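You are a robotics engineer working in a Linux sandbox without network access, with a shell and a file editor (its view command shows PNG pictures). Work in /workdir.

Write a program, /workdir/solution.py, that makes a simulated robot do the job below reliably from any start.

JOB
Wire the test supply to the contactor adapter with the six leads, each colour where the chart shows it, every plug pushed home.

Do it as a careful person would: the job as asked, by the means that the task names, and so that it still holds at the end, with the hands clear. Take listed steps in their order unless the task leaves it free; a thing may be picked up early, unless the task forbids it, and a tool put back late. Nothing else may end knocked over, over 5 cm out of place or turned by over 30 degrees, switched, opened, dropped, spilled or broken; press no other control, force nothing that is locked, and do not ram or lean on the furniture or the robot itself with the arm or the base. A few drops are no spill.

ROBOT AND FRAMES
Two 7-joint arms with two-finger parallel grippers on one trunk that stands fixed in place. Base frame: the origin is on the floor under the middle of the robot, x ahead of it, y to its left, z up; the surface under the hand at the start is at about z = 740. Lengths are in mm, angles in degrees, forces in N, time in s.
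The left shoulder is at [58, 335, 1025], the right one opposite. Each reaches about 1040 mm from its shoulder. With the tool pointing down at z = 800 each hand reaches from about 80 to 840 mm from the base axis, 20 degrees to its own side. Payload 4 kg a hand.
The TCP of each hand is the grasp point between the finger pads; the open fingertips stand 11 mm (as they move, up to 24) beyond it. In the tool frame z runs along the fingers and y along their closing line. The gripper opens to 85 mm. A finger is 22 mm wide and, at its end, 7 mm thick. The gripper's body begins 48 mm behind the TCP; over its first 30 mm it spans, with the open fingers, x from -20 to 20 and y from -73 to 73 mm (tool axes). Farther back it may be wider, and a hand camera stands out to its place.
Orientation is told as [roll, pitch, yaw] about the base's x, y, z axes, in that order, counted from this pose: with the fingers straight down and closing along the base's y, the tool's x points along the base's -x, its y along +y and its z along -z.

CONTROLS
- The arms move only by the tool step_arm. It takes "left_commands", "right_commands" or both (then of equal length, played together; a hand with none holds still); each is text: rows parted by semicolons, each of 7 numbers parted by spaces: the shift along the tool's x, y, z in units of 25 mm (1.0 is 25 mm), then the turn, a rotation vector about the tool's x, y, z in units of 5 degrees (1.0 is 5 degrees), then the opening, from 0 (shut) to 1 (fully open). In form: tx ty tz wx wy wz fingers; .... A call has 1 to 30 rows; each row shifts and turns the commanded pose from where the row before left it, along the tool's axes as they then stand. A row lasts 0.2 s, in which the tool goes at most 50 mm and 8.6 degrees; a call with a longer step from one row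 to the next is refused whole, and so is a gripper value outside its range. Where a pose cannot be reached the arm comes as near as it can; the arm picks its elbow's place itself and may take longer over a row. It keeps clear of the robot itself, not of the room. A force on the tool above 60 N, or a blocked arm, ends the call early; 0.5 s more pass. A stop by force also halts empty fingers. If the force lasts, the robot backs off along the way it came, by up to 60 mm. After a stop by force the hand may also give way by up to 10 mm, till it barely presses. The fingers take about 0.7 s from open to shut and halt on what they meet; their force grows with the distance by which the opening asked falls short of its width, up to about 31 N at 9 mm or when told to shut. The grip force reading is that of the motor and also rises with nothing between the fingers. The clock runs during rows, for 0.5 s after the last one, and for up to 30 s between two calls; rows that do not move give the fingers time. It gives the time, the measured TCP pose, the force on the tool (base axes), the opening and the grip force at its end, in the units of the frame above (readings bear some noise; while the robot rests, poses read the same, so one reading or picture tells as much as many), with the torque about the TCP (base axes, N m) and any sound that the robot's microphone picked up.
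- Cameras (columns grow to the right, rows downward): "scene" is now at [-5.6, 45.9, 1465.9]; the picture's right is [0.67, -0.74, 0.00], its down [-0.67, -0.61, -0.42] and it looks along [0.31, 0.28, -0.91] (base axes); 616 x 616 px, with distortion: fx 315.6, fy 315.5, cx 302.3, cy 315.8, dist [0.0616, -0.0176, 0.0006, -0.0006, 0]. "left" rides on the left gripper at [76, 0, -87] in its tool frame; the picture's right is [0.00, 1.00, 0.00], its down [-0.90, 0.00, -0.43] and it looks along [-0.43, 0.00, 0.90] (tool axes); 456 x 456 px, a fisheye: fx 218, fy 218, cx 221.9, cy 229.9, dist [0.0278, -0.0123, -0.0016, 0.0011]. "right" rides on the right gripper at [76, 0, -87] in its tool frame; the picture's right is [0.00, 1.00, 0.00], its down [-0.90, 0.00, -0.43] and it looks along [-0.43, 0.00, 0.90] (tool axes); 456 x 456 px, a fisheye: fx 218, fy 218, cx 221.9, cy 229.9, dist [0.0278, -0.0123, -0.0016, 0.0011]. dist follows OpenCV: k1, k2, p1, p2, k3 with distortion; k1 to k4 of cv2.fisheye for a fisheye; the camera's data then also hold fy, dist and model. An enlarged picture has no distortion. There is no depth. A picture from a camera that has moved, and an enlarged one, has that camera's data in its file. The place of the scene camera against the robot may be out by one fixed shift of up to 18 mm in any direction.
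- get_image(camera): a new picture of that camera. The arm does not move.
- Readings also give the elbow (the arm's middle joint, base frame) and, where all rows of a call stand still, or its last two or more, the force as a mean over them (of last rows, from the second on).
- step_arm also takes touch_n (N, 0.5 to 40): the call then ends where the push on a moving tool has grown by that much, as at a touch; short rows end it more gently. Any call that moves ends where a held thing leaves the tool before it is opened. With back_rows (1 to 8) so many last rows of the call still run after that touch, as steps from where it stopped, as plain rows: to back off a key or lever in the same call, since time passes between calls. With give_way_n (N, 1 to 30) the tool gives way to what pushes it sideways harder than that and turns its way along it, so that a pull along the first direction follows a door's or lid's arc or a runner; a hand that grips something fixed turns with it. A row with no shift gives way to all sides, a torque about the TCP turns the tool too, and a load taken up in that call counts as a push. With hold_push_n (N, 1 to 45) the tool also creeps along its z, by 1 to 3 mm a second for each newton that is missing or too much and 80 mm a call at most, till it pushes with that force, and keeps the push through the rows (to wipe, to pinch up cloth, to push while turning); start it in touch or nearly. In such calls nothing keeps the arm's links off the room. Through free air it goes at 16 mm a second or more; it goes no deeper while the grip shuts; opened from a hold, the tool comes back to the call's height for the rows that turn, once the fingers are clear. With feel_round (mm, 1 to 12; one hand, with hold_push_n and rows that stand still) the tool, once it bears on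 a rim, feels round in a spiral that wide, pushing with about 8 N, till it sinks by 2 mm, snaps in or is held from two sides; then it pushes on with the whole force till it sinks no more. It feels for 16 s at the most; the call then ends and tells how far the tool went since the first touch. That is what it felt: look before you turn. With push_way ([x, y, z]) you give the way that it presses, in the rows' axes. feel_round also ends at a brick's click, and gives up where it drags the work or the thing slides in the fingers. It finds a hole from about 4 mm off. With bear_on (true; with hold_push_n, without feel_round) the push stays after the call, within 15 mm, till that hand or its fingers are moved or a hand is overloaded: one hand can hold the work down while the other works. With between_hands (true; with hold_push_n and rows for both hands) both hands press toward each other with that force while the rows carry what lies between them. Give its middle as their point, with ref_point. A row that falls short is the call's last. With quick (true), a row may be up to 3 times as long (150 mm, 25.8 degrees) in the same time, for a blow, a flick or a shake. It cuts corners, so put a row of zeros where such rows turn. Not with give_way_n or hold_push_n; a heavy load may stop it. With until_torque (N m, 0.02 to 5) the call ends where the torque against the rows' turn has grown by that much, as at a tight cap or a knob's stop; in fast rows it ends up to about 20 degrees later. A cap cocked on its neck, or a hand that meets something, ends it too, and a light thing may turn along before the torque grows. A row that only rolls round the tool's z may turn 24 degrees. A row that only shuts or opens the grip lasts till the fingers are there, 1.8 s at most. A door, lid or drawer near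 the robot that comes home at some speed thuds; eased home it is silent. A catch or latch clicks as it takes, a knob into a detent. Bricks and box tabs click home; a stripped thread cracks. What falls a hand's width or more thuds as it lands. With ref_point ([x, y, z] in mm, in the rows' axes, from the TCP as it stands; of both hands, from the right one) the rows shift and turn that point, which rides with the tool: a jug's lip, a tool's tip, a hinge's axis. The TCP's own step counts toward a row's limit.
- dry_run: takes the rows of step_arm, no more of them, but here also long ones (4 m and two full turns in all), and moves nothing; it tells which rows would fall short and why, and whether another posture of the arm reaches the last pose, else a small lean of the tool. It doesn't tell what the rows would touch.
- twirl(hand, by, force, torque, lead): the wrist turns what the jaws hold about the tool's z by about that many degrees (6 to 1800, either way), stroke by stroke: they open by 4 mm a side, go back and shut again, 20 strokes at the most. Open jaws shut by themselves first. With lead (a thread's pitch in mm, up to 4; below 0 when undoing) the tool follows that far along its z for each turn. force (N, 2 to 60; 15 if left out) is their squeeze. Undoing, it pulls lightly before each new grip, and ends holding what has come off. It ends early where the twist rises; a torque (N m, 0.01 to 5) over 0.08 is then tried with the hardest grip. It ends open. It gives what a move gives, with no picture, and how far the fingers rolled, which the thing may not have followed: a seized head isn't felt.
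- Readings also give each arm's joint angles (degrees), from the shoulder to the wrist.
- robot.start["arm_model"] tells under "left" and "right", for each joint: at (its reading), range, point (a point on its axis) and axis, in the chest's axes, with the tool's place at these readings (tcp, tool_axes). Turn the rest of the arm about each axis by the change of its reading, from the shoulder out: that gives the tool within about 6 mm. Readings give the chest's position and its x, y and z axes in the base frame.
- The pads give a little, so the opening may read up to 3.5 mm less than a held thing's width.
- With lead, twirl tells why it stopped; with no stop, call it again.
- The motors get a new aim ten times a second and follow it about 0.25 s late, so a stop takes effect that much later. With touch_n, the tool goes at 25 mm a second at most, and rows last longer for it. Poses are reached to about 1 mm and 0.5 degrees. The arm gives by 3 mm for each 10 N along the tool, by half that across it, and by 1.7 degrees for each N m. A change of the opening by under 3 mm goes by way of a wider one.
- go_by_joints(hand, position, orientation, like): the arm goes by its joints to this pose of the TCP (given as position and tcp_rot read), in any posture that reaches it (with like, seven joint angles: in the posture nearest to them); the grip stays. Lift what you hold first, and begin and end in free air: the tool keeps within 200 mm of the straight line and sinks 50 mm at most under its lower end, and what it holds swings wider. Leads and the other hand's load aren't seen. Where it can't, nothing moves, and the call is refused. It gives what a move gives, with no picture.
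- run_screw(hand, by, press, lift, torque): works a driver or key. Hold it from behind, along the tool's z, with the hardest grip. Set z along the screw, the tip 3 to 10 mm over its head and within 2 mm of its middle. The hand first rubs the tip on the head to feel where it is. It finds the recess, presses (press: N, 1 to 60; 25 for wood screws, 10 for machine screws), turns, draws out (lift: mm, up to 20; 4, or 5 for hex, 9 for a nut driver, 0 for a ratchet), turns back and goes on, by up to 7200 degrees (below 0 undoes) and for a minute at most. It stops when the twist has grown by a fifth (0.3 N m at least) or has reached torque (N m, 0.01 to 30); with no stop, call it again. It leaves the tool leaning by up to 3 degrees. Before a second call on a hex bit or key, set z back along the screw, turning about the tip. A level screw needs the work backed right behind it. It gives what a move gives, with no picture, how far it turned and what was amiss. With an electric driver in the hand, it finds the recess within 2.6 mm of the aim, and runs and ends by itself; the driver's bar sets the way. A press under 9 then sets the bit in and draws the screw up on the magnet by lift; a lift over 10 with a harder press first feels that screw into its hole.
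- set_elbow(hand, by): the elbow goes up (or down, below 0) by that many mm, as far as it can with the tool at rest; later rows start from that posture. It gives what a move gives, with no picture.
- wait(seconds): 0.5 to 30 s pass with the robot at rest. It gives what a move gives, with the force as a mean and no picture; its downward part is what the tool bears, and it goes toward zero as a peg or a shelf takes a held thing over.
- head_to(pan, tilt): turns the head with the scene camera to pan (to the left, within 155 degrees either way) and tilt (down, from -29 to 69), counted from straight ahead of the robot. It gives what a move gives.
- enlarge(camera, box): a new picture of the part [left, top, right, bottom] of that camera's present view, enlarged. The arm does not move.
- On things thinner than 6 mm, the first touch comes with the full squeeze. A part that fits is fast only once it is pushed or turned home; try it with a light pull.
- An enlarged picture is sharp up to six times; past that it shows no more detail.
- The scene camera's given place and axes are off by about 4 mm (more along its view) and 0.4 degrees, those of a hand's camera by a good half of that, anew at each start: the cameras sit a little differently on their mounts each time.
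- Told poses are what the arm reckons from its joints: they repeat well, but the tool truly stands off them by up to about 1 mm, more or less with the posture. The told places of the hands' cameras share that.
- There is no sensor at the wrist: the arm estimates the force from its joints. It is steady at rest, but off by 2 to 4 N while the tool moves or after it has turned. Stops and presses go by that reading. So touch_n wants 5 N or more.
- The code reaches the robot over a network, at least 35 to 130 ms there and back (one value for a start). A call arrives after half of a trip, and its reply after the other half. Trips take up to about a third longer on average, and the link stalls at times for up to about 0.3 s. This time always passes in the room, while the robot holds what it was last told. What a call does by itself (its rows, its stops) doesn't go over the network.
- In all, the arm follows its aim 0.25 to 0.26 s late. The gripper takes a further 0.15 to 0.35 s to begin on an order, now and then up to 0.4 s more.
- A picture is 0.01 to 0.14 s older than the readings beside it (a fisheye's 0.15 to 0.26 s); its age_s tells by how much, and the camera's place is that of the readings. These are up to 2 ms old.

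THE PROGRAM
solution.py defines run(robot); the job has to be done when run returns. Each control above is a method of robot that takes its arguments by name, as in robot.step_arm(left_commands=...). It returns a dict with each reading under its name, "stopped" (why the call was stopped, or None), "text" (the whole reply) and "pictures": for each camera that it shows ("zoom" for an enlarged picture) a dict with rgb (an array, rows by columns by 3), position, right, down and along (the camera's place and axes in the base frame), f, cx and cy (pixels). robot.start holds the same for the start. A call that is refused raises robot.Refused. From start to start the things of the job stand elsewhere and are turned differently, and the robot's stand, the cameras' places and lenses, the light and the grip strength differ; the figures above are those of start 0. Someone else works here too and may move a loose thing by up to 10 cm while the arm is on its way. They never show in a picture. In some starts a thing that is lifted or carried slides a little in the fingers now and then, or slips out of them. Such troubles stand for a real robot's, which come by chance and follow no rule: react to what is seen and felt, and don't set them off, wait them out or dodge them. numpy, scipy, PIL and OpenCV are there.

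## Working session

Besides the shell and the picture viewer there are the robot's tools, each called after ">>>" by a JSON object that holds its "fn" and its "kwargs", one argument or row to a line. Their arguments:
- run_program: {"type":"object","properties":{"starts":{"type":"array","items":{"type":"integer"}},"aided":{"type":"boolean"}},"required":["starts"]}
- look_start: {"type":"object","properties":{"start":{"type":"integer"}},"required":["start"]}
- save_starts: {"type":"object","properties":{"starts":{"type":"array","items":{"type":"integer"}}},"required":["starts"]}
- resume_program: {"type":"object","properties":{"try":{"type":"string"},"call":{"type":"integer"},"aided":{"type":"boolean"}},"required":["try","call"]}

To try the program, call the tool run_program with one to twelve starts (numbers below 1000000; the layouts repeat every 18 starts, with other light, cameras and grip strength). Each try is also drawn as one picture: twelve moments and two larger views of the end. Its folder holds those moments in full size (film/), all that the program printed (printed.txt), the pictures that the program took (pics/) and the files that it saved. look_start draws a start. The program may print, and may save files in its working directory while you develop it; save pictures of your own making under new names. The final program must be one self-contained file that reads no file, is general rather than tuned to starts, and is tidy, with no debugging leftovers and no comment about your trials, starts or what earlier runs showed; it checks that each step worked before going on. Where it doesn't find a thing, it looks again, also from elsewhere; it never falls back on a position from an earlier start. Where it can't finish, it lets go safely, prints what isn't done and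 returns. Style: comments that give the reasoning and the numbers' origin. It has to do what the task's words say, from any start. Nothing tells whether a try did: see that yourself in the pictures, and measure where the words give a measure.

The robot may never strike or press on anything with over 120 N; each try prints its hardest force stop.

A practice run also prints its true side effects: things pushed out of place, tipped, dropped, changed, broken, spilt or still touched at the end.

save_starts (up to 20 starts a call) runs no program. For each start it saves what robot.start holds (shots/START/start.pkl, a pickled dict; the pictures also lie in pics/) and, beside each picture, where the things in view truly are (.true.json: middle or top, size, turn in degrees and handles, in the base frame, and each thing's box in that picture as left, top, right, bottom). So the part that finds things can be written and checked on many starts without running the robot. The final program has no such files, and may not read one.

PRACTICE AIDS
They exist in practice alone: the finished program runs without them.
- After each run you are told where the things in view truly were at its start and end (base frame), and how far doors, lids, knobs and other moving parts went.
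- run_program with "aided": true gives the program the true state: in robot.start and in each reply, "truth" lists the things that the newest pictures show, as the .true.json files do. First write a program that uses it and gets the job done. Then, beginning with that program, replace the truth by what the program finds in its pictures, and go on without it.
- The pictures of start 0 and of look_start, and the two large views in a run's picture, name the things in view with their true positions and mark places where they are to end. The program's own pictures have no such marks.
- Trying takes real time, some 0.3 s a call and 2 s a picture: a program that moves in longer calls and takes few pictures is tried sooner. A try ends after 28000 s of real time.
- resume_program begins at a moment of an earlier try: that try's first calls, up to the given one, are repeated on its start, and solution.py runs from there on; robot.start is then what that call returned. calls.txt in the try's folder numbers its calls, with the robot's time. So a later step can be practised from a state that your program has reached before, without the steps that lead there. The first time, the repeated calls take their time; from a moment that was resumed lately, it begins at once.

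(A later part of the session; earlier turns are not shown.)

```bash
cd /workdir && wc -l src/*.py && cat src/p0_head.py src/p1_arm.py src/p2_body.py
```

```text
    64 src/p0_head.py
   223 src/p1_arm.py
   316 src/p2_body.py
   163 src/p3_view.py
   175 src/p4_box.py
   262 src/p5_plug.py
   108 src/p6_plan.py
   662 src/p7_job.py
    10 src/p8_run.py
  1983 total
"""Wire the test supply to the contactor adapter with six banana leads.

The plugs lie flat and the sockets face up, so each lead is handled like this:
one hand lifts it by a plug until the other plug hangs pin down, the second hand
takes that plug out of the air, the hands swap heights and the first hand takes
its own plug anew in the same way.  Both plugs are then upright and in hand, and
each is steered into its socket with that hand's camera and pushed home.

Lengths are in mm, angles in degrees and forces in N unless a name says otherwise.
"""
import functools
import itertools

import cv2
import numpy as np
from scipy import ndimage, optimize
from scipy.spatial.transform import Rotation

HANDS = ("left", "right")
OTHER = {"left": "right", "right": "left"}
SIDE = {"left": 1, "right": -1}
UP = np.array([0.0, 0.0, 1.0])
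TABLE_Z = 740.0


class Trouble(Exception):
    """A step did not work; the message says which."""


class NoWay(Trouble):
    """A move was not begun, since the arm has no free way to its goal."""


class EmptyHand(Trouble):
    """The fingers shut farther than a plug lets them."""


def unit(v):
    v = np.asarray(v, float)
    return v / np.linalg.norm(v, axis=-1, keepdims=True)


def level(heading):
    """The level unit vector with this heading."""
    a = np.radians(heading)
    return np.stack([np.cos(a), np.sin(a), np.zeros_like(a)], -1)


def heading_of(v):
    return np.degrees(np.arctan2(v[1], v[0]))


def wrapped(angle):
    return (angle + 180.0) % 360.0 - 180.0


def turn(axis, radians):
    """Rotation matrices about one axis, for one angle or an array of them."""
    x, y, z = axis
    k = np.array([[0, -z, y], [z, 0, -x], [-y, x, 0]], float)
    a = np.asarray(radians, float)[..., None, None]
    return np.eye(3) + np.sin(a) * k + (1 - np.cos(a)) * (k @ k)


# --------------------------------------------------------------------------- hand and arm

# A hand's pose is [x, y, z, heading, tilt]: the place of GRIP, the way that the side
# without the camera faces, and how far the fingers lean that way from straight down.
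# The closing line is always level.
FINGERS_DOWN = np.diag([-1.0, 1.0, -1.0])
GRIP = np.array([0.0, 0.0, 14.0])   # tool frame: 10 mm short of the nearly shut fingertips
PAD_END, PAD_HALF = 24.0, 11.0      # fingertip beyond the TCP, and half a finger's width
FULL_OPEN = 85.0
AJAR = 23.0                         # 5 mm clear of a plug on each side, and still slim
STRAIN_LIMIT = 8.0                  # in the units of Arm.strain: a joint about 4 degrees from its stop


def pose(place, heading, tilt):
    return np.array([*place, heading, tilt], float)


def shifted(hand_pose, by):
    return hand_pose + np.array([*by, 0.0, 0.0])


def tool_axes(hand_pose):
    heading, tilt = np.radians(hand_pose[..., 3]), np.radians(hand_pose[..., 4])
    return turn(UP, heading) @ turn((0, 1, 0), -tilt) @ FINGERS_DOWN


def tcp_of(hand_pose):
    return hand_pose[..., :3] - tool_axes(hand_pose) @ GRIP


def _hand_balls():
    """Balls (x, y, z, radius; tool frame) that fill the hand at 22 mm opening, from its outline."""
    balls = []
    for side in (-1, 1):
        for x in (-7, 7):
            balls += [(x, side * 14, z, 4) for z in (20, 12)]                      # fingertip
            balls += [(x * 0.6, side * 17, z, 7) for z in (6, -6)]                 # finger
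            balls += [(x, side * y, z, 7)                                          # outer link
                      for y, z in zip(np.linspace(37, 59, 6), np.linspace(-20, -64, 6))]
            balls += [(x * 1.6, side * 19, z, 9) for z in (-20, -36, -52)]         # inner link
        balls += [(0, side * 45, -75, 20), (0, side * 20, -70, 22),                # palm
                  (55, side * 25, -145, 24), (-47, side * 8, -96, 16)]             # wrist bulge, back box
    balls += [(80, 0, -100, 21), (52, 0, -115, 12), (-47, 0, -114, 18)]            # camera, its stalk
    balls += [(0, 0, z, 42) for z in range(-120, -300, -35)]
    return np.array(balls, float)


HAND_BALLS = _hand_balls()


def hand_balls(tcp, axes):
    """The hand's balls in the base frame, for one tool pose or an array of them."""
    centres = tcp[..., None, :] + HAND_BALLS[:, :3] @ np.swapaxes(axes, -1, -2)
    return np.concatenate([centres, np.broadcast_to(HAND_BALLS[:, 3:], (*centres.shape[:-1], 1))], -1)


def gap_between(a, b):
    """The smallest gap between two sets of balls."""
    apart = np.sqrt(sum((a[..., :, None, k] - b[..., None, :, k]) ** 2 for k in range(3)))
    return (apart - a[..., :, None, 3] - b[..., None, :, 3]).min((-1, -2))


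def rod(a, b, radius, count):
    """Balls along a link."""
    centres = a[..., None, :] + (b - a)[..., None, :] * np.linspace(0, 1, count)[:, None]
    return np.concatenate([centres, np.full((*centres.shape[:-1], 1), float(radius))], -1)


class Arm:
    """Kinematics of one arm (joint angles in radians), to foresee joint limits and clearances."""

    def __init__(self, model, chest):
        self.at = np.radians(model["at"])
        self.low, self.high = np.radians(model["range"]).T
        self.points = np.array(model["point"]) + chest
        self.axes = unit(model["axis"])
        self.tcp = np.array(model["tcp"]) + chest
        self.tool = Rotation.from_matrix(np.array(model["tool_axes"]).T).as_matrix()
        # With all joints at zero the arm stands straight up and its axes alternate z, y, z, ...
        tcp, tool, points, axes = (v[0] for v in self.forward(np.zeros((1, 7))))
        self.sense = np.sign(axes[np.arange(7), [2, 1, 2, 1, 2, 1, 2]])
        self.shoulder, self.tool_at_zero = points[1], tool
        self.upper, self.fore, self.hand = np.diff([points[1, 2], points[3, 2], points[5, 2], tcp[2]])
        # The mast with the head stands midway between the shoulders.
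        self.mast = np.vstack([rod(chest - 290 * UP, chest + 400 * UP, 40, 18), [*(chest + 470 * UP), 90]])

    def forward(self, q):
        """TCP, tool axes, and each joint's point and axis, for rows of joint angles."""
        spin = np.broadcast_to(np.eye(3), (len(q), 3, 3))
        shift = np.zeros((len(q), 3))
        points, axes = [], []
        for j in range(7):
            points.append(spin @ self.points[j] + shift)
            axes.append(spin @ self.axes[j])
            spin = spin @ turn(self.axes[j], q[:, j] - self.at[j])
            shift = points[-1] - spin @ self.points[j]
        return spin @ self.tcp + shift, spin @ self.tool, np.stack(points, 1), np.stack(axes, 1)

    def jacobian(self, tcp, _, points, axes):
        """For each joint, how it shifts (in hand lengths) and turns the tool."""
        return np.concatenate([np.cross(axes, tcp[:, None] - points) / self.hand, axes], 2)

    def follow(self, q, hand_pose, rounds=3):
        """Bring postures to a nearby pose with the least joint motion, as the robot does in rows.

        Gives the new postures and how far (about mm) each falls short.
        """
        place, axes_wanted, free = tcp_of(hand_pose), tool_axes(hand_pose), np.ones(q.shape)
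        for done in range(rounds + 1):
            tcp, tool, points, axes = self.forward(q)
            error = np.hstack([(place - tcp) / self.hand,
                               Rotation.from_matrix(axes_wanted @ tool.transpose(0, 2, 1)).as_rotvec()])
            if done == rounds:
                return q, np.linalg.norm(error, axis=1) * self.hand
            jac = self.jacobian(tcp, tool, points, axes) * free[..., None]   # a joint at its stop drops out
            step = jac @ np.linalg.solve(jac.transpose(0, 2, 1) @ jac + 1e-3 * np.eye(6), error[..., None])
            q = np.clip(q + step[..., 0], self.low, self.high)
            free = (q > self.low) & (q < self.high)

    def postures(self, hand_pose):
        """Postures within the joint limits for a pose: the elbow swung to either side, shoulder
        and wrist bent forward.  Small link offsets are left out (a few degrees)."""
        tool = tool_axes(hand_pose)
        reach = tcp_of(hand_pose) - self.hand * tool[:, 2] - self.shoulder
        far = np.linalg.norm(reach)
        bend = (far ** 2 - self.upper ** 2 - self.fore ** 2) / (2 * self.upper * self.fore)
        if abs(bend) >= 1:
            return np.zeros((0, 7))
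        along = reach / far
        aside = unit(np.cross(UP, along))
        swing = np.radians(np.arange(-60, 61, 10.0))[:, None]
        foot = (far ** 2 + self.upper ** 2 - self.fore ** 2) / (2 * far)
        elbow = foot * along + np.sqrt(self.upper ** 2 - foot ** 2) * (
            np.cos(swing) * np.cross(along, aside) + np.sin(swing) * aside)
        a = np.zeros((len(elbow), 7))
        a[:, 0], a[:, 1] = np.arctan2(elbow[:, 1], elbow[:, 0]), np.arccos(elbow[:, 2] / self.upper)
        frame = turn(UP, a[:, 0]) @ turn((0, 1, 0), a[:, 1])
        fore = np.einsum("nij,ni->nj", frame, reach - elbow)
        a[:, 2], a[:, 3] = np.arctan2(fore[:, 1], fore[:, 0]), np.arccos(bend)
        frame = frame @ turn(UP, a[:, 2]) @ turn((0, 1, 0), a[:, 3])
        m = frame.transpose(0, 2, 1) @ tool @ self.tool_at_zero.T
        a[:, 4], a[:, 5] = np.arctan2(m[:, 1, 2], m[:, 0, 2]), np.arccos(np.clip(m[:, 2, 2], -1, 1))
        a[:, 6] = np.arctan2(m[:, 2, 1], -m[:, 2, 0])
        q = np.radians(wrapped(np.degrees(a * self.sense)))
        return q[((q > self.low) & (q < self.high)).all(1)]

    def easy_postures(self, hand_pose, roll=0):
        """The postures within STRAIN_LIMIT; with roll = 1 or -1, those with the hand rolled that way."""
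        q = self.postures(hand_pose)
        return q[(self.strain(q) < STRAIN_LIMIT) & (self.roll(q) * roll >= 0)]

    @staticmethod
    def roll(q):
        """How far the hand is rolled against the upper arm."""
        return q[..., 4] + q[..., 6]

    def elbow_swings(self, q, hand_pose):
        """The postures met by swinging the elbow either way with the hand at rest: (steps, 2, joints)."""
        q, ways, chain = np.vstack([q, q]), None, []
        for _ in range(22):
            q, _ = self.follow(q, hand_pose)
            chain.append(q)
            idle = np.linalg.svd(self.jacobian(*self.forward(q)))[0][..., -1]
            ways = idle * ([[1], [-1]] if ways is None else np.sign(np.sum(idle * ways, 1))[:, None])
            q = np.clip(q + 0.14 * ways, self.low, self.high)
        return np.array(chain)

    def easiest(self, hand_pose, roll=0):
        """The mean strain of the three easiest postures for a pose, since the elbow drifts and
        needs leeway, and the arm's balls in the easiest."""
        q = self.easy_postures(hand_pose, roll)
        if len(q) < 3:
            return 50.0, hand_balls(tcp_of(hand_pose), tool_axes(hand_pose))
        strain = self.strain(q)
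        return np.sort(strain)[:3].mean(), self.balls(q[[strain.argmin()]])[0]

    def balls(self, q):
        """Balls that fill the whole arm; its links are about 92 mm thick."""
        tcp, tool, points, _ = self.forward(q)
        return np.concatenate([rod(points[:, 1] - 280 * UP, points[:, 1], 52, 6),
                               rod(points[:, 1], points[:, 3], 58, 9),
                               rod(points[:, 3], points[:, 5], 52, 8), hand_balls(tcp, tool)], 1)

    def strain(self, q):
        """How awkward postures are: under 1 is easy, over STRAIN_LIMIT the arm may fall short."""
        _, _, points, _ = self.forward(q)
        degrees = np.degrees(q)
        spare = np.degrees(np.minimum(q - self.low, self.high - q))
        links = np.concatenate([rod(points[:, 1], points[:, 3], 58, 6),
                                rod(points[:, 3], points[:, 5], 52, 6)], 1)

        def near(value, wanted):
            return np.maximum(0, 1 - value / wanted) ** 2

        along = unit(points[:, 5] - points[:, 1])
        elbow = points[:, 3] - points[:, 1]
        elbow_aside = np.sum(unit(elbow - along * np.sum(elbow * along, 1)[:, None])
                             * unit(np.cross(UP, along)), 1)
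        return (near(spare, np.array([25, 20, 25, 11, 25, 16, 25])) @ [12, 12, 12, 12, 12, 12, 1.5]
                + 12 * near(degrees[:, 3], 45)                       # elbow stretched
                + 4 * near(degrees[:, 5], 30)                        # wrist straight or bent back
                + 1.5 * near(degrees[:, 1], 10)                      # shoulder likewise
                + 12 * near(gap_between(links, self.mast), 70)
                + 0.8 * elbow_aside ** 2)

    def stray(self, start, end):
        """How far the tool leaves the straight line when the joints go evenly between two postures."""
        way = self.forward(np.linspace(start, end, 20))[0]
        return np.linalg.norm(way - np.linspace(way[0], way[-1], 20), axis=1).max()

    def track(self, q, path):
        """Follow a path of poses from each posture; gives for each step the postures and the worst
        strain so far."""
        trail, strains = [], []
        for hand_pose in path:
            before = q
            q, short = self.follow(q, hand_pose)
            whip = np.degrees(np.abs(q - before).max(1))     # a joint races near a singular posture
            strains.append(self.strain(q) + 4 * short + (np.maximum(0, whip - 14) / 9) ** 2)
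            trail.append(q)
        return np.array(trail), np.maximum.accumulate(strains)


# --------------------------------------------------------------------------- moving and looking

STRAY = 150.0        # how far off the straight line a move by joints may go; the robot refuses over 200
# A plug's body is 13 mm thick and may read 3.5 mm less; its sleeve and cable are under 8 mm.
PLUG_WIDTHS = (9.0, 15.5)


def change_between(a, b):
    change = b - a
    change[..., 3] = wrapped(change[..., 3])
    return change


def path_through(poses):
    """Straight moves through poses (of one hand or both), in steps of at most 30 mm and 6 degrees."""
    path = [poses[0]]
    for goal in poses[1:]:
        change = change_between(path[-1], goal)
        count = int(np.ceil(max(np.linalg.norm(change[..., :3], axis=-1).max() / 30,
                                np.linalg.norm(change[..., 3:], axis=-1).max() / 6, 1)))
        path += list(np.linspace(path[-1], path[-1] + change, count + 1)[1:])


def crowding(gaps):
    """The cost of coming nearer to the robot's other parts than at first; 8 mm of gap is the limit."""
    cost = 12 * np.maximum(0, 1 - gaps / 45) ** 2
    return cost.max(0) - cost[0]


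class Body:
    """The robot: keeps its last readings, the pose that each hand was told to take, and what it holds."""

    def __init__(self, robot):
        self.robot, self.reading = robot, robot.start
        chest = np.array(robot.start["chest position"])
        self.arms = {hand: Arm(robot.start["arm_model"][hand], chest) for hand in HANDS}
< truncated lines 336-338 >
...snaps into its seat and pops out of it
        self.room_gap = lambda hand, balls: (balls[..., 2] - balls[..., 3] - TABLE_Z).min(-1)
        self.aim, self.told, self.mounts, self.mount_errors = {}, {}, {}, {}
        self.first_views, self.lenses, self.gains = {}, {}, {}
        for camera in ("scene", *HANDS):
            picture = robot.start["pictures"].get(camera) or robot.get_image(camera=camera)["pictures"][camera]
            self.first_views[camera], self.lenses[camera], self.gains[camera] = View(picture), View(picture), 1.0
        for hand in HANDS:
            self.count_from_here(hand)
            lens, (tcp, axes) = self.lenses[hand], self.tool(hand)
            self.mounts[hand] = ((lens.place - tcp) @ axes, axes.T @ lens.axes)
            self.mount_errors[hand] = mount_error(lens, tcp, axes)

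    # Readings

    def tool(self, hand):
        spin = Rotation.from_euler("xyz", self.reading[hand + "_tcp_rot"], degrees=True)
        return np.array(self.reading[hand + "_position"]), spin.as_matrix() @ FINGERS_DOWN

    def pose(self, hand):
        tcp, axes = self.tool(hand)
        heading = heading_of(axes[:, 1]) - 90
        return pose(tcp + axes @ GRIP, heading, np.degrees(np.arctan2(axes[:, 2] @ level(heading), -axes[2, 2])))

    def joints(self, hand):
        return np.radians([self.reading[hand + "_joint angles"]])

    def width(self, hand):
        return self.reading[hand + "_gripper_width"]

    def has_plug(self, hand):
        return PLUG_WIDTHS[0] < self.width(hand) < PLUG_WIDTHS[1]

    def listen(self, reply):
        self.snapped += sum(line.count("snap") - line.count("pop")
                            for line in reply["text"].split("\n") if line.startswith("heard"))
        return reply

    def note(self, reading):
        self.reading = self.listen(reading)

    def count_from_here(self, hand):
        self.aim[hand], self.told[hand] = self.pose(hand), self.tool(hand)

    def check_holds(self):
        lost = [hand for hand in self.holds if not self.has_plug(hand)]
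        for hand in lost:
            self.let_go(hand)
        if lost:
            raise Trouble(f"the plug slipped out of the {lost[0]} hand")

    # Moves

    def play(self, rows, **options):
        """Send rows of [shift in mm, turn in degrees] with each hand's present opening."""
        commands = {hand + "_commands": ";".join(
            " ".join(f"{v:.5f}" for v in (*row[:3] / 25, *row[3:] / 5, self.opening[hand] / FULL_OPEN))
            for row in rows[hand]) for hand in rows}
        try:
            self.note(self.robot.step_arm(**commands, **options))
        except self.robot.Refused as refusal:
            for hand in rows:
                self.count_from_here(hand)
            raise NoWay(f"a move was refused: {refusal}") from None

    def set_fingers(self, hand, opening):
        self.opening[hand] = opening
        self.play({hand: np.zeros((1, 6))})
        if self.reading["stopped"]:
            self.count_from_here(hand)

    def grip(self, hand, how):
        self.set_fingers(hand, 0)
        if not self.has_plug(hand):
            width = self.width(hand)
            self.let_go(hand)
            kind = EmptyHand if width <= PLUG_WIDTHS[0] else Trouble
            raise kind(f"the {hand} hand shut to {width} mm instead of on a plug")
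        self.holds[hand] = how

    def let_go(self, hand, opening=AJAR):
        self.holds.pop(hand, None)
        self.set_fingers(hand, opening)

    def glide(self, goals, seconds=0.2, ease=0.0, rest=0, resumed=False, **options):
        """Move one or both hands straight to their goals; tells whether nothing stopped the move.

        With ease = 1 the speed rises and falls as one smooth wave, which hardly sets a hanging
        plug swinging once the move lasts two of its periods (1.1 s each).
        """
        changes = {hand: change_between(self.aim[hand], goal) for hand, goal in goals.items()}
        # After a stop the closing line may be out of level; that is put right on the way.
        skews = {hand: Rotation.from_matrix(tool_axes(self.aim[hand]).T @ self.told[hand][1]).as_rotvec(degrees=True)
                 for hand in goals}
        # A row may go 50 mm and turn 8.6 degrees.
        least = max(max(np.linalg.norm(c[:3]) / 45, (np.linalg.norm(c[3:]) + np.linalg.norm(skews[hand])) / 8)
                    for hand, c in changes.items())
        count = int(max(1, np.ceil(least * (1 + ease)), round(seconds / 0.2)))
        if count + rest > 30:                                        # too long for one call
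            halfway = {hand: self.aim[hand] + change / 2 for hand, change in changes.items()}
            return (self.glide(halfway, seconds / 2, ease, **options)
                    and self.glide(goals, seconds / 2, ease, rest, **options))
        share = np.linspace(0, 1, count + 1)
        share -= ease * np.sin(2 * np.pi * share) / (2 * np.pi)
        rows = {}
        for hand, change in changes.items():
            way = self.aim[hand] + change * share[:, None]
            axes = tool_axes(way) @ Rotation.from_rotvec(np.outer(1 - share, skews[hand]), degrees=True).as_matrix()
            places = way[:, :3] - axes @ GRIP
            shifts = np.einsum("nij,ni->nj", axes[:-1], np.diff(places, axis=0))
            turns = Rotation.from_matrix(axes[:-1].transpose(0, 2, 1) @ axes[1:]).as_rotvec(degrees=True)
            rows[hand] = np.vstack([np.hstack([shifts, turns]), np.zeros((rest, 6))])
            self.aim[hand], self.told[hand] = way[-1], (places[-1], axes[-1])
        self.play(rows, **options)
        stopped, short = self.reading["stopped"], "as far as the arm can" in self.reading["text"]
        if stopped or short:
            for hand in goals:
                self.count_from_here(hand)
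        self.check_holds()
        if stopped and "left the tool" in stopped and not resumed:   # only a cable, since the plugs are held
            return self.glide(goals, seconds, ease, rest, True, **options)
        if stopped and "touch_n" not in options:
            raise Trouble(f"a move was {stopped}")
        if short and not stopped and any(np.abs(change_between(self.aim[h], goals[h])).max() > 4 for h in goals):
            raise Trouble("an arm fell short of its goal")
        return not stopped

    def nudge(self, hand, by, seconds=0.2, **options):
        return self.glide({hand: shifted(self.aim[hand], by)}, seconds, **options)

    def cost_of(self, moves, **postures):
        """Rehearse straight moves, each {hand: goal}: the worst strain plus the cost of coming near
        anything.  It starts from the present postures, or from each of those given for one hand."""
        poses = [np.array([self.aim[hand] for hand in HANDS])]
        for goals in moves:
            poses.append(np.array([goals.get(hand, last) for hand, last in zip(HANDS, poses[-1])]))
        paths, cost, balls = path_through(poses), 0.0, {}
        for k, (hand, arm) in enumerate(self.arms.items()):
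            q = postures.get(hand, self.joints(hand))
            balls[hand] = arm.balls(q)
            if any(hand in goals for goals in moves):
                trail, strain = arm.track(q, paths[:, k])
                balls[hand] = arm.balls(trail.reshape(-1, 7)).reshape(*trail.shape[:2], -1, 4)
                inherited = max(0, arm.strain(self.joints(hand))[0] - STRAIN_LIMIT / 2)     # no bar to moving on
                cost = cost + strain[-1] - inherited + self.cost_of_nearness(hand, balls[hand], arm.mast)
        return np.squeeze(cost + crowding(gap_between(*balls.values())))

    def cost_of_nearness(self, hand, balls, others):
        room = self.room_gap(hand, balls[..., 6:, :])         # the first six are the shoulder's fixed post
        wanted = np.minimum(room[0], room[-1].clip(2, 20))    # a move may begin or end close to the work
        return crowding(gap_between(balls, others)) + np.maximum(0, wanted - room.min(0)) / 2

    def others(self, hand):
        """Balls that fill the rest of the robot."""
        return np.vstack([self.arms[OTHER[hand]].balls(self.joints(OTHER[hand]))[0], self.arms[hand].mast])

    def ways_to(self, hand, goal, then=(), roll=0, stray=STRAY):
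        """Ways to a goal, the best first: (cost, posture there, straight moves or None for "by joints").

        The posture has to be easy for the straight moves `then`, and must be reached without coming
        near anything or going more than `stray` off the straight line.
        """
        arm, here, now, others = self.arms[hand], self.aim[hand], self.joints(hand), self.others(hand)
        halfway = here + change_between(here, goal) / 2
        # The hand may turn either way round.  That is easiest upright and within 590 mm of the shoulder.
        out = (halfway[:3] - arm.shoulder) * [1, 1, 0]
        easy = shifted(halfway, -max(0, np.linalg.norm(out) - 590) * unit(out)) * [1, 1, 1, 1, 0]
        about = np.array([0, 0, 0, 180, 0])
        routes = [[goal], [easy, goal], [easy + about, goal], [halfway + about, goal]]
        q = np.vstack([arm.track(now, path_through([here, *route]))[0][-1] for route in routes]
                      + [arm.easy_postures(goal, roll)])
        routes += [None] * (len(q) - len(routes))
        q, _ = arm.follow(q, goal, 6)
        trail, strain = arm.track(q, path_through([goal, *then]))
        cost = strain[-1] + STRAIN_LIMIT * (arm.roll(q) * roll < 0)
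        effort = (3 if hand in self.holds else 1) + 0.3 * np.abs(q - now).max(1)
        effort[:4] = 0, 0.3, 1.2, 1.2
        left, checked = set(range(len(q))), set()
        while left:          # clearances take long to reckon, so only those of the best so far are
            i = min(left, key=lambda k: cost[k] + effort[k] + 100 * (cost[k] >= STRAIN_LIMIT))
            if i in checked:
                left.remove(i)
                yield cost[i], q[i], routes[i]
                continue
            checked.add(i)
            if routes[i]:
                cost[i] = max(cost[i], self.cost_of([{hand: p} for p in routes[i]]))
            else:
                cost[i] += (self.cost_of_nearness(hand, arm.balls(np.linspace(now[0], q[i], 24)), others)
                            + max(0, arm.stray(now[0], q[i]) - stray) / 5)
            cost[i] += crowding(gap_between(arm.balls(trail[:, i]), others))

    def by_joints(self, hand, goal, q):
        """Tells whether the robot took the move on.  A wide arc is cut into four."""
        arm, now = self.arms[hand], self.joints(hand)[0]
        way = np.linspace(now, q, 5 if arm.stray(now, q) > STRAY else 2)[1:]
        places, axes = arm.forward(way)[:2]
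        places[-1], axes[-1] = tcp_of(goal), tool_axes(goal)
        for place, tool, posture in zip(places, axes, way):
            orientation = Rotation.from_matrix(tool @ FINGERS_DOWN).as_euler("xyz", degrees=True)
            try:
                self.note(self.robot.go_by_joints(hand=hand, position=place.tolist(), orientation=orientation.tolist(),
                                                  like=np.degrees(posture).tolist()))
            except self.robot.Refused:
                return False
            self.count_from_here(hand)
            self.check_holds()
            if np.linalg.norm(self.tool(hand)[0] - place) > 5 or np.abs(self.tool(hand)[1] - tool).max() > 0.07:
                raise Trouble(f"the {hand} arm stopped on its way")
        self.aim[hand], self.told[hand] = goal, (places[-1], axes[-1])
        return True

    def reach(self, hand, goal, then=(), roll=0, stray=STRAY):
        """Go to a pose, straight or by joints, in a posture that suits the moves to follow."""
        start = self.reading
        for cost, q, route in self.ways_to(hand, goal, then, roll, stray):
            if cost >= STRAIN_LIMIT or self.reading is not start:        # half a move makes the other ways stale
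                break
            if all(self.glide({hand: p}, ease=0.3) for p in route) if route else self.by_joints(hand, goal, q):
                return
        raise NoWay(f"the {hand} arm has no free way to its goal")

    def swing_elbow(self, hand, moves):
        """With the hand at rest, put the elbow where straight moves are easiest, above all the first."""
        arm, here = self.arms[hand], self.aim[hand]
        chain = arm.elbow_swings(self.joints(hand), here)
        q = chain.reshape(-1, 7)
        gaps = gap_between(arm.balls(q), self.others(hand))
        on_the_way = (arm.strain(q) + np.maximum(0, min(45, gaps[0]) - gaps) / 4).reshape(-1, 2)
        whole = self.cost_of(moves, **{hand: q})
        after = (self.cost_of(moves[:1], **{hand: q}) + np.minimum(whole - whole.min(), 2 * STRAIN_LIMIT)) / 2
        cost = np.maximum.accumulate(on_the_way) / 2 + after.reshape(-1, 2) + 0.1 * np.arange(len(chain))[:, None]
        steps, way = np.unravel_index(cost.argmin(), cost.shape)
        if cost.min() < cost[0, 0] - 1:
            for step in [*range(5, steps - 1, 5), steps]:      # in short moves the hand stays within 10 mm
                self.by_joints(hand, here, chain[step, way])

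    def prepare(self, *moves):
        """Make ready for straight moves, each {hand: goal}."""
        if self.cost_of(moves) > STRAIN_LIMIT / 2:
            for hand in moves[0]:
                self.swing_elbow(hand, moves)
            if self.cost_of(moves[:1]) > 2 * STRAIN_LIMIT:
                raise NoWay("the arms have no free way to their goals")

    # Pictures

    def lens(self, camera):
        """The camera's whole view where it now stands (its picture is an old one)."""
        lens = self.lenses[camera]
        if camera in HANDS:
            (tcp, axes), (place, spin) = self.tool(camera), self.mounts[camera]
            lens.place, lens.axes = tcp + axes @ place, axes @ spin
        return lens

    def look_toward(self, pan):
        """Turn the head and take a wide picture."""
        self.note(self.robot.head_to(pan=float(pan), tilt=58.0))
        self.lenses["scene"] = View(self.listen(self.robot.get_image(camera="scene"))["pictures"]["scene"])
        return self.lenses["scene"]

    def zoom(self, camera, point, reach):
        """An enlarged picture of what lies within `reach` of a point."""
        lens = self.lens(camera)
        ray = unit(point - lens.place)
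        side = unit(np.cross(lens.axes[:, 1], ray))
        rim = lens.pixels(point + reach * np.array([side, -side, np.cross(ray, side), -np.cross(ray, side)]))
        size = lens.rgb.shape[0]
        half = np.clip(np.ptp(rim, axis=0).max() / 2, 0.08 * size, 0.35 * size)
        middle = np.clip((rim.min(0) + rim.max(0)) / 2, half, size - half)
        box = np.round([*(middle - half), *(middle + half)]).astype(int).tolist()
        view = View(self.listen(self.robot.enlarge(camera=camera, box=box))["pictures"]["zoom"], self.gains[camera])
        if camera in HANDS:
            view.place += self.tool(camera)[1] @ self.mount_errors[camera]
        return view
```

```bash
cd /workdir && cat src/p3_view.py src/p4_box.py
```

```text
# --------------------------------------------------------------------------- pictures

class View:
    """A picture with its camera: maps between pixels and the base frame."""

    def __init__(self, picture, gains=1.0):
        self.rgb = np.float32(picture["rgb"] * gains)
        self.place = np.array(picture["position"], float)
        self.axes = np.column_stack([picture["right"], picture["down"], picture["along"]])
        self.focal = np.array([picture["f"], picture.get("fy", picture["f"])])
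        self.centre = np.array([picture["cx"], picture["cy"]])
        self.lens, self.dist = picture.get("model"), picture.get("dist")

    def pixels(self, points):
        c = (np.asarray(points, float) - self.place) @ self.axes
        x, y, z = c[..., 0], c[..., 1], c[..., 2]
        k = self.dist
        if self.lens == "fisheye":
            r = np.hypot(x, y) + 1e-9
            t = np.arctan2(r, z)
            scale = t * (1 + k[0] * t ** 2 + k[1] * t ** 4 + k[2] * t ** 6 + k[3] * t ** 8) / r
            x, y = x * scale, y * scale
        else:
            x, y = x / np.maximum(z, 1e-3), y / np.maximum(z, 1e-3)
            if k is not None:
                r2 = np.minimum(x * x + y * y, 4.0)      # the polynomial folds back beyond the corners
                scale = 1 + k[0] * r2 + k[1] * r2 ** 2 + k[4] * r2 ** 3
                x, y = (x * scale + 2 * k[2] * x * y + k[3] * (r2 + 2 * x * x),
                        y * scale + k[2] * (r2 + 2 * y * y) + 2 * k[3] * x * y)
        return np.stack([x, y], -1) * self.focal + self.centre

    def shows(self, points, margin=2):
        uv = self.pixels(points)
        return ((uv > margin) & (uv < np.array(self.rgb.shape[1::-1]) - 1 - margin)).all(-1)

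    def sample(self, points, image=None):
        """The colour (or that of another image of the same size) at points of the base frame."""
        image = self.rgb if image is None else image
        uv = self.pixels(points).astype(np.float32)
        flat = uv.reshape(-1, 2)
        padded = np.zeros((-(-len(flat) // 1024) * 1024, 2), np.float32)     # remap wants a modest 2-D map
        padded[:len(flat)] = flat
        found = cv2.remap(image, padded.reshape(-1, 1024, 2), None, cv2.INTER_LINEAR,
                          borderMode=cv2.BORDER_REPLICATE)
        return found.reshape(len(padded), -1)[:len(flat)].reshape(*uv.shape[:-1], *image.shape[2:])

    def smooth(self):
        return cv2.GaussianBlur(self.rgb, (0, 0), 0.8)

    def vivid(self):
        """The picture with its hues made stronger: a grey plug differs from the table in little else."""
        return self.smooth + 3 * cv2.GaussianBlur(self.smooth - self.smooth.mean(2, keepdims=True), (0, 0), 0.6)

    def log_colours(self, blur=0.8):
        """Logarithms of the colours: their differences do not depend on light or colour cast."""
        return np.log(cv2.GaussianBlur(self.rgb, (0, 0), blur) + 12)

    def onto(self, point, height):
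        """Where the line of sight through a point comes to this height."""
        return self.place + (point - self.place) * (height - self.place[2]) / (point[2] - self.place[2])

    def scale_at(self, point):
        """Pixels per mm."""
        return self.focal[0] / ((point - self.place) @ self.axes[:, 2])


def level_grid(centre, reach, step):
    """Points of a level square about a centre, as an array of rows and columns."""
    offsets = np.arange(-reach, reach + step / 2, step)
    x, y = np.meshgrid(offsets, offsets)
    return np.stack([x, y, np.zeros_like(x)], -1) + centre


def peaks(score, apart, count):
    """(row, column) of the highest spots of a map that lie some cells apart."""
    score, found = score.astype(float), []
    for _ in range(count):
        r, c = np.unravel_index(score.argmax(), score.shape)
        found.append((r, c))
        score[max(0, r - apart):r + apart + 1, max(0, c - apart):c + apart + 1] = -np.inf
    return found


def moved(image, by):
    """The image sampled at each pixel plus an offset (columns, rows)."""
    return cv2.warpAffine(image, np.float32([[1, 0, -by[0]], [0, 1, -by[1]]]), image.shape[1::-1],
                          borderMode=cv2.BORDER_REPLICATE)


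def edge_lines(view, points, tangents):
    """Where points of an outline lie in a picture, and the unit vectors across the outline there."""
    uv = view.pixels(points)
    along = unit(view.pixels(points + 0.1 * tangents) - uv)
    return uv, along[:, ::-1] * [1, -1]


def fit_outline(view, outline, spread, reaches, dark_left=False):
    """Pull a model's outline onto the edges of a picture.

    outline(changes) gives points and tangents; `spread` is how large each change is likely to
    be, and `reaches` how far (mm) edges are sought in each round; with dark_left only those count
    that are darker left of the tangent.  Gives the changes and the share of the outline on edges.
    """
    image = view.smooth if dark_left else view.vivid
    spread = np.array(spread, float)
    changes = np.zeros(len(spread))
    scale = view.scale_at(outline(changes)[0].mean(0))
    for reach in reaches:
        uv, across = edge_lines(view, *outline(changes))
        span = max(2.0, reach * scale)
        steps = np.arange(-np.ceil(span) - 2, np.ceil(span) + 2.1, 0.5)
        spots = uv[:, None] + steps[:, None] * across[:, None]
        profile = np.mean([cv2.remap(image, np.float32(spots + k * across[:, None, ::-1] * [1, -1]), None,
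                                     cv2.INTER_LINEAR, borderMode=cv2.BORDER_REPLICATE) for k in (-1, 0, 1)], 0)
        slope = profile[:, 4:] - profile[:, :-4]
        slope = np.linalg.norm(np.minimum(slope, 0) if dark_left else slope, axis=2)
        slope /= profile.mean((1, 2))[:, None] + 20
        before, here, after, steps = slope[:, :-2], slope[:, 1:-1], slope[:, 2:], steps[3:-3]
        merit = np.tanh(here / 0.25) * np.exp(-(steps / span) ** 2) * (here > before) * (here >= after)
        pick = np.arange(len(uv)), merit.argmax(1)
        before, here, after = before[pick], here[pick], after[pick]
        offset = steps[pick[1]] + 0.25 * np.clip((after - before) / (2 * here - before - after + 1e-9), -1, 1)
        edges = uv + offset[:, None] * across
        clear = np.tanh(here / 0.15) ** 2 * (merit[pick] > 0) * view.shows(outline(changes)[0])

        def misses(c):
            return np.sum((view.pixels(outline(c)[0]) - edges) * across, 1)

        slopes = np.column_stack([misses(changes + 0.01 * c) + offset for c in np.diag(spread)]) * 100
        step = np.zeros(len(spread))
        for tolerance in (span, span / 2, span / 3, span / 3):
            # Edges are good to about half a pixel; far-off ones belong to something else.
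            weight = clear / (1 + ((slopes @ step - offset) / tolerance) ** 2) ** 2 / 0.5 ** 2
            step = np.linalg.solve(slopes.T * weight @ slopes + np.eye(len(spread)),
                                   slopes.T * weight @ offset - changes / spread)
        changes += step * spread
    return changes, np.mean(clear * (np.abs(misses(changes)) < max(1.0, 0.25 * scale)))


def mount_error(view, tcp, axes):
    """How far (tool frame) a hand's camera truly sits from its told place, judged by where it
    sees its own fully open pads; zeros if they do not show clearly."""
    points, tangents = [], []
    for side in (1, -1):
        # A pad's outline against the room: its far edge, its end and its rounded near corner.
        corners = np.array([(-11, 42.7, -26), (-11, 42.7, 11), (9, 42.7, 11), (9, 49.2, 11)])
        for a, b in zip(corners * [1, side, 1], corners[1:] * [1, side, 1]):
            points += list(np.linspace(a, b, 14)[3:-3])
            tangents += [side * unit(a - b)] * 8
    points, tangents = tcp + np.array(points) @ axes.T, np.array(tangents) @ axes.T
    inward = unit(np.cross(tangents, points - view.place))
    errors = np.array(list(itertools.product(np.arange(-9, 9.1, 1.5), repeat=3)))
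    spots = points - (errors @ axes.T)[:, None]
    light = view.log_colours().mean(2)
    contrast = np.tanh(view.sample(spots - inward, light) - view.sample(spots + inward, light))
    rough = errors[contrast.mean(1).argmax()]
    change, support = fit_outline(view, lambda c: (points - axes @ (rough + c), tangents), (2, 2, 2),
                                  (1.5, 1.0, 1.0), dark_left=True)
    return (rough + change) * (support > 0.6)


# --------------------------------------------------------------------------- boxes and chart

# Both boxes are 220 x 100 x 45 with two rows of three sockets, each in a black ring.
SOCKET_Z = TABLE_Z + 45.0
RING_INNER, RING_OUTER = 5.0, 8.5
# (toward the chart, to the left) from the middle of a box's sockets, in the chart's reading order
SOCKET_GRID = np.array([(back, left) for back in (25.0, -25.0) for left in (42.0, 0.0, -42.0)])


class Panel:
    """One box's field of sockets; its heading points from the front of the bench to the chart."""

    def __init__(self, middle, heading):
        self.middle, self.heading = np.array(middle, float), heading
        self.axes = np.array([level(heading), level(heading + 90), UP])
        self.sockets = self.middle + SOCKET_GRID @ self.axes[:2]

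    def point(self, back, left, up=0.0):
        return self.middle + np.array([back, left, up]) @ self.axes

    def local(self, points):
        return (points - self.middle) @ self.axes.T


def block_gap(points, radii, low, high):
    """The gap between balls and a block with these corners; below 0 where they overlap."""
    beyond = np.maximum(np.array(low) - points, points - np.array(high))
    return (np.linalg.norm(beyond.clip(0), axis=-1) + beyond.max(-1).clip(None, 0) - radii).min(-1)


class Bench(Panel):
    """Both boxes, in a frame midway between them.  The left hand serves the supply, the right one
    the adapter."""

    def __init__(self, panels):
        super().__init__(np.mean([p.middle for p in panels], 0), np.mean([p.heading for p in panels]))
        self.panels = dict(zip(HANDS, panels))
        # The chart stands behind the boxes and leans back by 22 degrees.
        self.chart_foot = self.point(105, 0, -45)
        self.chart_up = unit(UP + 0.4 * self.axes[0])

    def gap(self, balls, filled=()):
        """The gap between balls and the table, boxes, contactor, chart and the plugs in `filled`."""
        points, radii = balls[..., :3], balls[..., 3]
        supply, adapter = (self.panels[hand].local(points) for hand in HANDS)
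        chart = (points - self.chart_foot) @ np.column_stack(
            [np.cross(self.axes[1], self.chart_up), self.axes[1], self.chart_up])
        gaps = [(points[..., 2] - radii - TABLE_Z).min(-1),
                block_gap(supply, radii, (-50, -67, -45), (50, 153, 0)),
                block_gap(adapter, radii, (-50, -153, -45), (50, 67, 0)),
                block_gap(adapter, radii, (-39, -144, 0), (39, -92, 50)),          # contactor
                block_gap(adapter, radii, (-22, -144, 0), (22, -92, 74)),          # its cap
                block_gap(chart, radii, (0, -1500, 0), (300, 1500, 330))]          # other charts stand in line
        return np.min(gaps + [self.plug_gap(balls, *socket) for socket in filled], 0)

    def plug_gap(self, balls, hand, index):
        """The gap to a seated plug with the stiff first piece of its cable."""
        socket = self.panels[hand].sockets[index]
        return gap_between(balls, np.vstack([rod(socket + 6 * UP, socket + 30 * UP, 7, 4),
                                             rod(socket + 40 * UP, socket + 64 * UP, 3, 5)]))


def match_panels(response, grid, count, spare=0):
    """The best places for the socket pattern in a map of how socket-like each spot is.

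    A place scores as its worst socket, after leaving out `spare` that may be hidden.
    """
    step = grid[0, 1, 0] - grid[0, 0, 0]
    headings = np.arange(-90, 90, 3.0)
    best, best_heading = np.full(response.shape, -np.inf), np.zeros(response.shape)
    for heading in headings:
        spots = np.sort([moved(response, s[:2] / step) for s in Panel(np.zeros(3), heading).sockets], 0)
        score = 0.7 * spots[spare] + 0.3 * spots.mean(0)
        best_heading[score > best] = heading
        best = np.maximum(best, score)
    return [(best[r, c], Panel(grid[r, c], best_heading[r, c])) for r, c in peaks(best, int(75 / step), count)]


def spot_panels(view):
    """Likely places of a panel in a wide picture, where a socket is only a dark dot."""
    grid = level_grid([600, 0, SOCKET_Z], 720, 3.0)[:, 90:-60]
    light = view.sample(grid, view.log_colours(0.3)).mean(2)
    dot = cv2.GaussianBlur(light, (0, 0), 1.0)
    around = [moved(dot, 6 * level(a)[:2]) for a in np.arange(0, 360, 45.0)]
    response = np.where(view.shows(grid), np.sort(around, 0)[2] - dot, 0)
    return [panel for _, panel in match_panels(np.tanh(response / 0.3).astype(np.float32), grid, 6)]


def ring_likeness(view, grid):
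    """How well the socket's ring pattern fits at each spot of a level grid (a correlation, up to 1)."""
    step = grid[0, 1, 0] - grid[0, 0, 0]
    half = int(round(11 / step))
    r = np.linalg.norm(level_grid(np.zeros(3), half * step, step), axis=2)

    def inside(radius):
        return np.clip((radius - r) / (1.5 * step) + 0.5, 0, 1)

    pattern = 1 - inside(RING_OUTER) + 0.8 * (inside(RING_INNER) - inside(2.3))
    light = view.sample(grid).mean(2)
    light = cv2.copyMakeBorder(light, half, half, half, half, cv2.BORDER_REPLICATE)
    fit = cv2.matchTemplate(light, pattern.astype(np.float32), cv2.TM_CCOEFF_NORMED)
    return np.where(view.shows(grid), fit, 0).astype(np.float32)


def find_panels(view, near):
    """The supply's and the adapter's panel in an enlarged picture, or None."""
    grid = level_grid(near, 260, 1.0)
    likeness = ring_likeness(view, grid)
    found = match_panels(cv2.dilate(likeness, np.ones((3, 3))), grid, 2)
    if min(score for score, _ in found) < 0.45:
        return None
    a, b = (panel for _, panel in found)
    if not 130 < np.linalg.norm(a.middle - b.middle) < 260:
        return None
    panels = []
    for panel in (a, b):
        # The robot stands in front of the bench, so "toward the chart" is away from it.
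        panel = Panel(panel.middle, wrapped(panel.heading + 180 * (level(panel.heading) @ panel.middle < 0)))
        rings = []
        for socket in panel.sockets:
            patch = level_grid(socket, 15, 0.5)
            rings.append(patch[tuple(peaks(ring_likeness(view, patch), 9, 1)[0])])
        offsets = panel.local(np.array(rings))[:, :2]
        twist = np.angle(np.sum((offsets @ [1, 1j]) * (SOCKET_GRID @ [1, -1j])), deg=True)
        panels.append(Panel(np.mean(rings, 0), panel.heading + twist))
    return sorted(panels, key=lambda panel: -panel.middle @ panels[0].axes[1])


def follow_panel(before, after, panel, side):
    """Where a panel of one picture stands in a later one, or None if it does not show.  It goes by the
    look of the box's whole top, whose middle lies 43 mm to that side."""
    def top(view, place, margin):
        back, left = np.mgrid[-56 - margin:57 + margin:2, -116 - margin:117 + margin:2][..., None]
        return view.sample(place.middle + back * place.axes[0] + (left + 43 * side) * place.axes[1], view.smooth)

    look, fits = top(before, panel, 0), []
    for twist in range(-60, 61, 2):
        turned = Panel(panel.middle, panel.heading + twist)
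        fit = cv2.matchTemplate(top(after, turned, 120), look, cv2.TM_CCOEFF_NORMED)
        fits.append((fit.max(), Panel(turned.point(*(2 * np.array(peaks(fit, 1, 1)[0]) - 120)), turned.heading)))
    fit, found = max(fits, key=lambda option: option[0])
    unmoved = cv2.matchTemplate(top(after, panel, 0), look, cv2.TM_CCOEFF_NORMED)[0, 0]
    if fit < 0.5:
        return None
    return found if fit > unmoved + 0.04 else panel


def fit_panel(view, panel, reach):
    """A panel as a hand's camera sees it, from the rings that show within `reach` of where they
    should; gives it with the number of rings' worth of outline that was found.

    Its height is left free, so that the error in the camera's place goes wholly into the result
    and cancels against that in a plug seen by the same camera.
    """
    seen = view.shows(panel.sockets, 10)
    if not seen.any():
        return panel, 0.0
    shifts = level_grid(np.zeros(3), reach + 12, 1.0)
    score = sum(cv2.GaussianBlur(ring_likeness(view, shifts + socket).clip(0) ** 2, (0, 0), 1.0)
                for socket in panel.sockets[seen])
    start = panel.middle + shifts[12:-12, 12:-12][tuple(peaks(score[12:-12, 12:-12], 1, 1)[0])]
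    ways = np.array([*panel.axes[:2], unit(panel.sockets[seen].mean(0) - view.place)])
    spokes = level(np.arange(0, 360, 12.0))

    def changed(changes):
        return Panel(start + changes[:3] @ ways, panel.heading + changes[3])

    def rings(changes):
        points = changed(changes).sockets[seen, None] + np.vstack([RING_OUTER * spokes, RING_INNER * spokes])
        return points.reshape(-1, 3), np.tile(np.cross(UP, np.vstack([spokes, -spokes])), (seen.sum(), 1))

    changes, support = fit_outline(view, rings, (2, 2, 4, 1), (1.6, 1.2, 0.7, 0.4), dark_left=True)
    return changed(changes), support * seen.sum()
```

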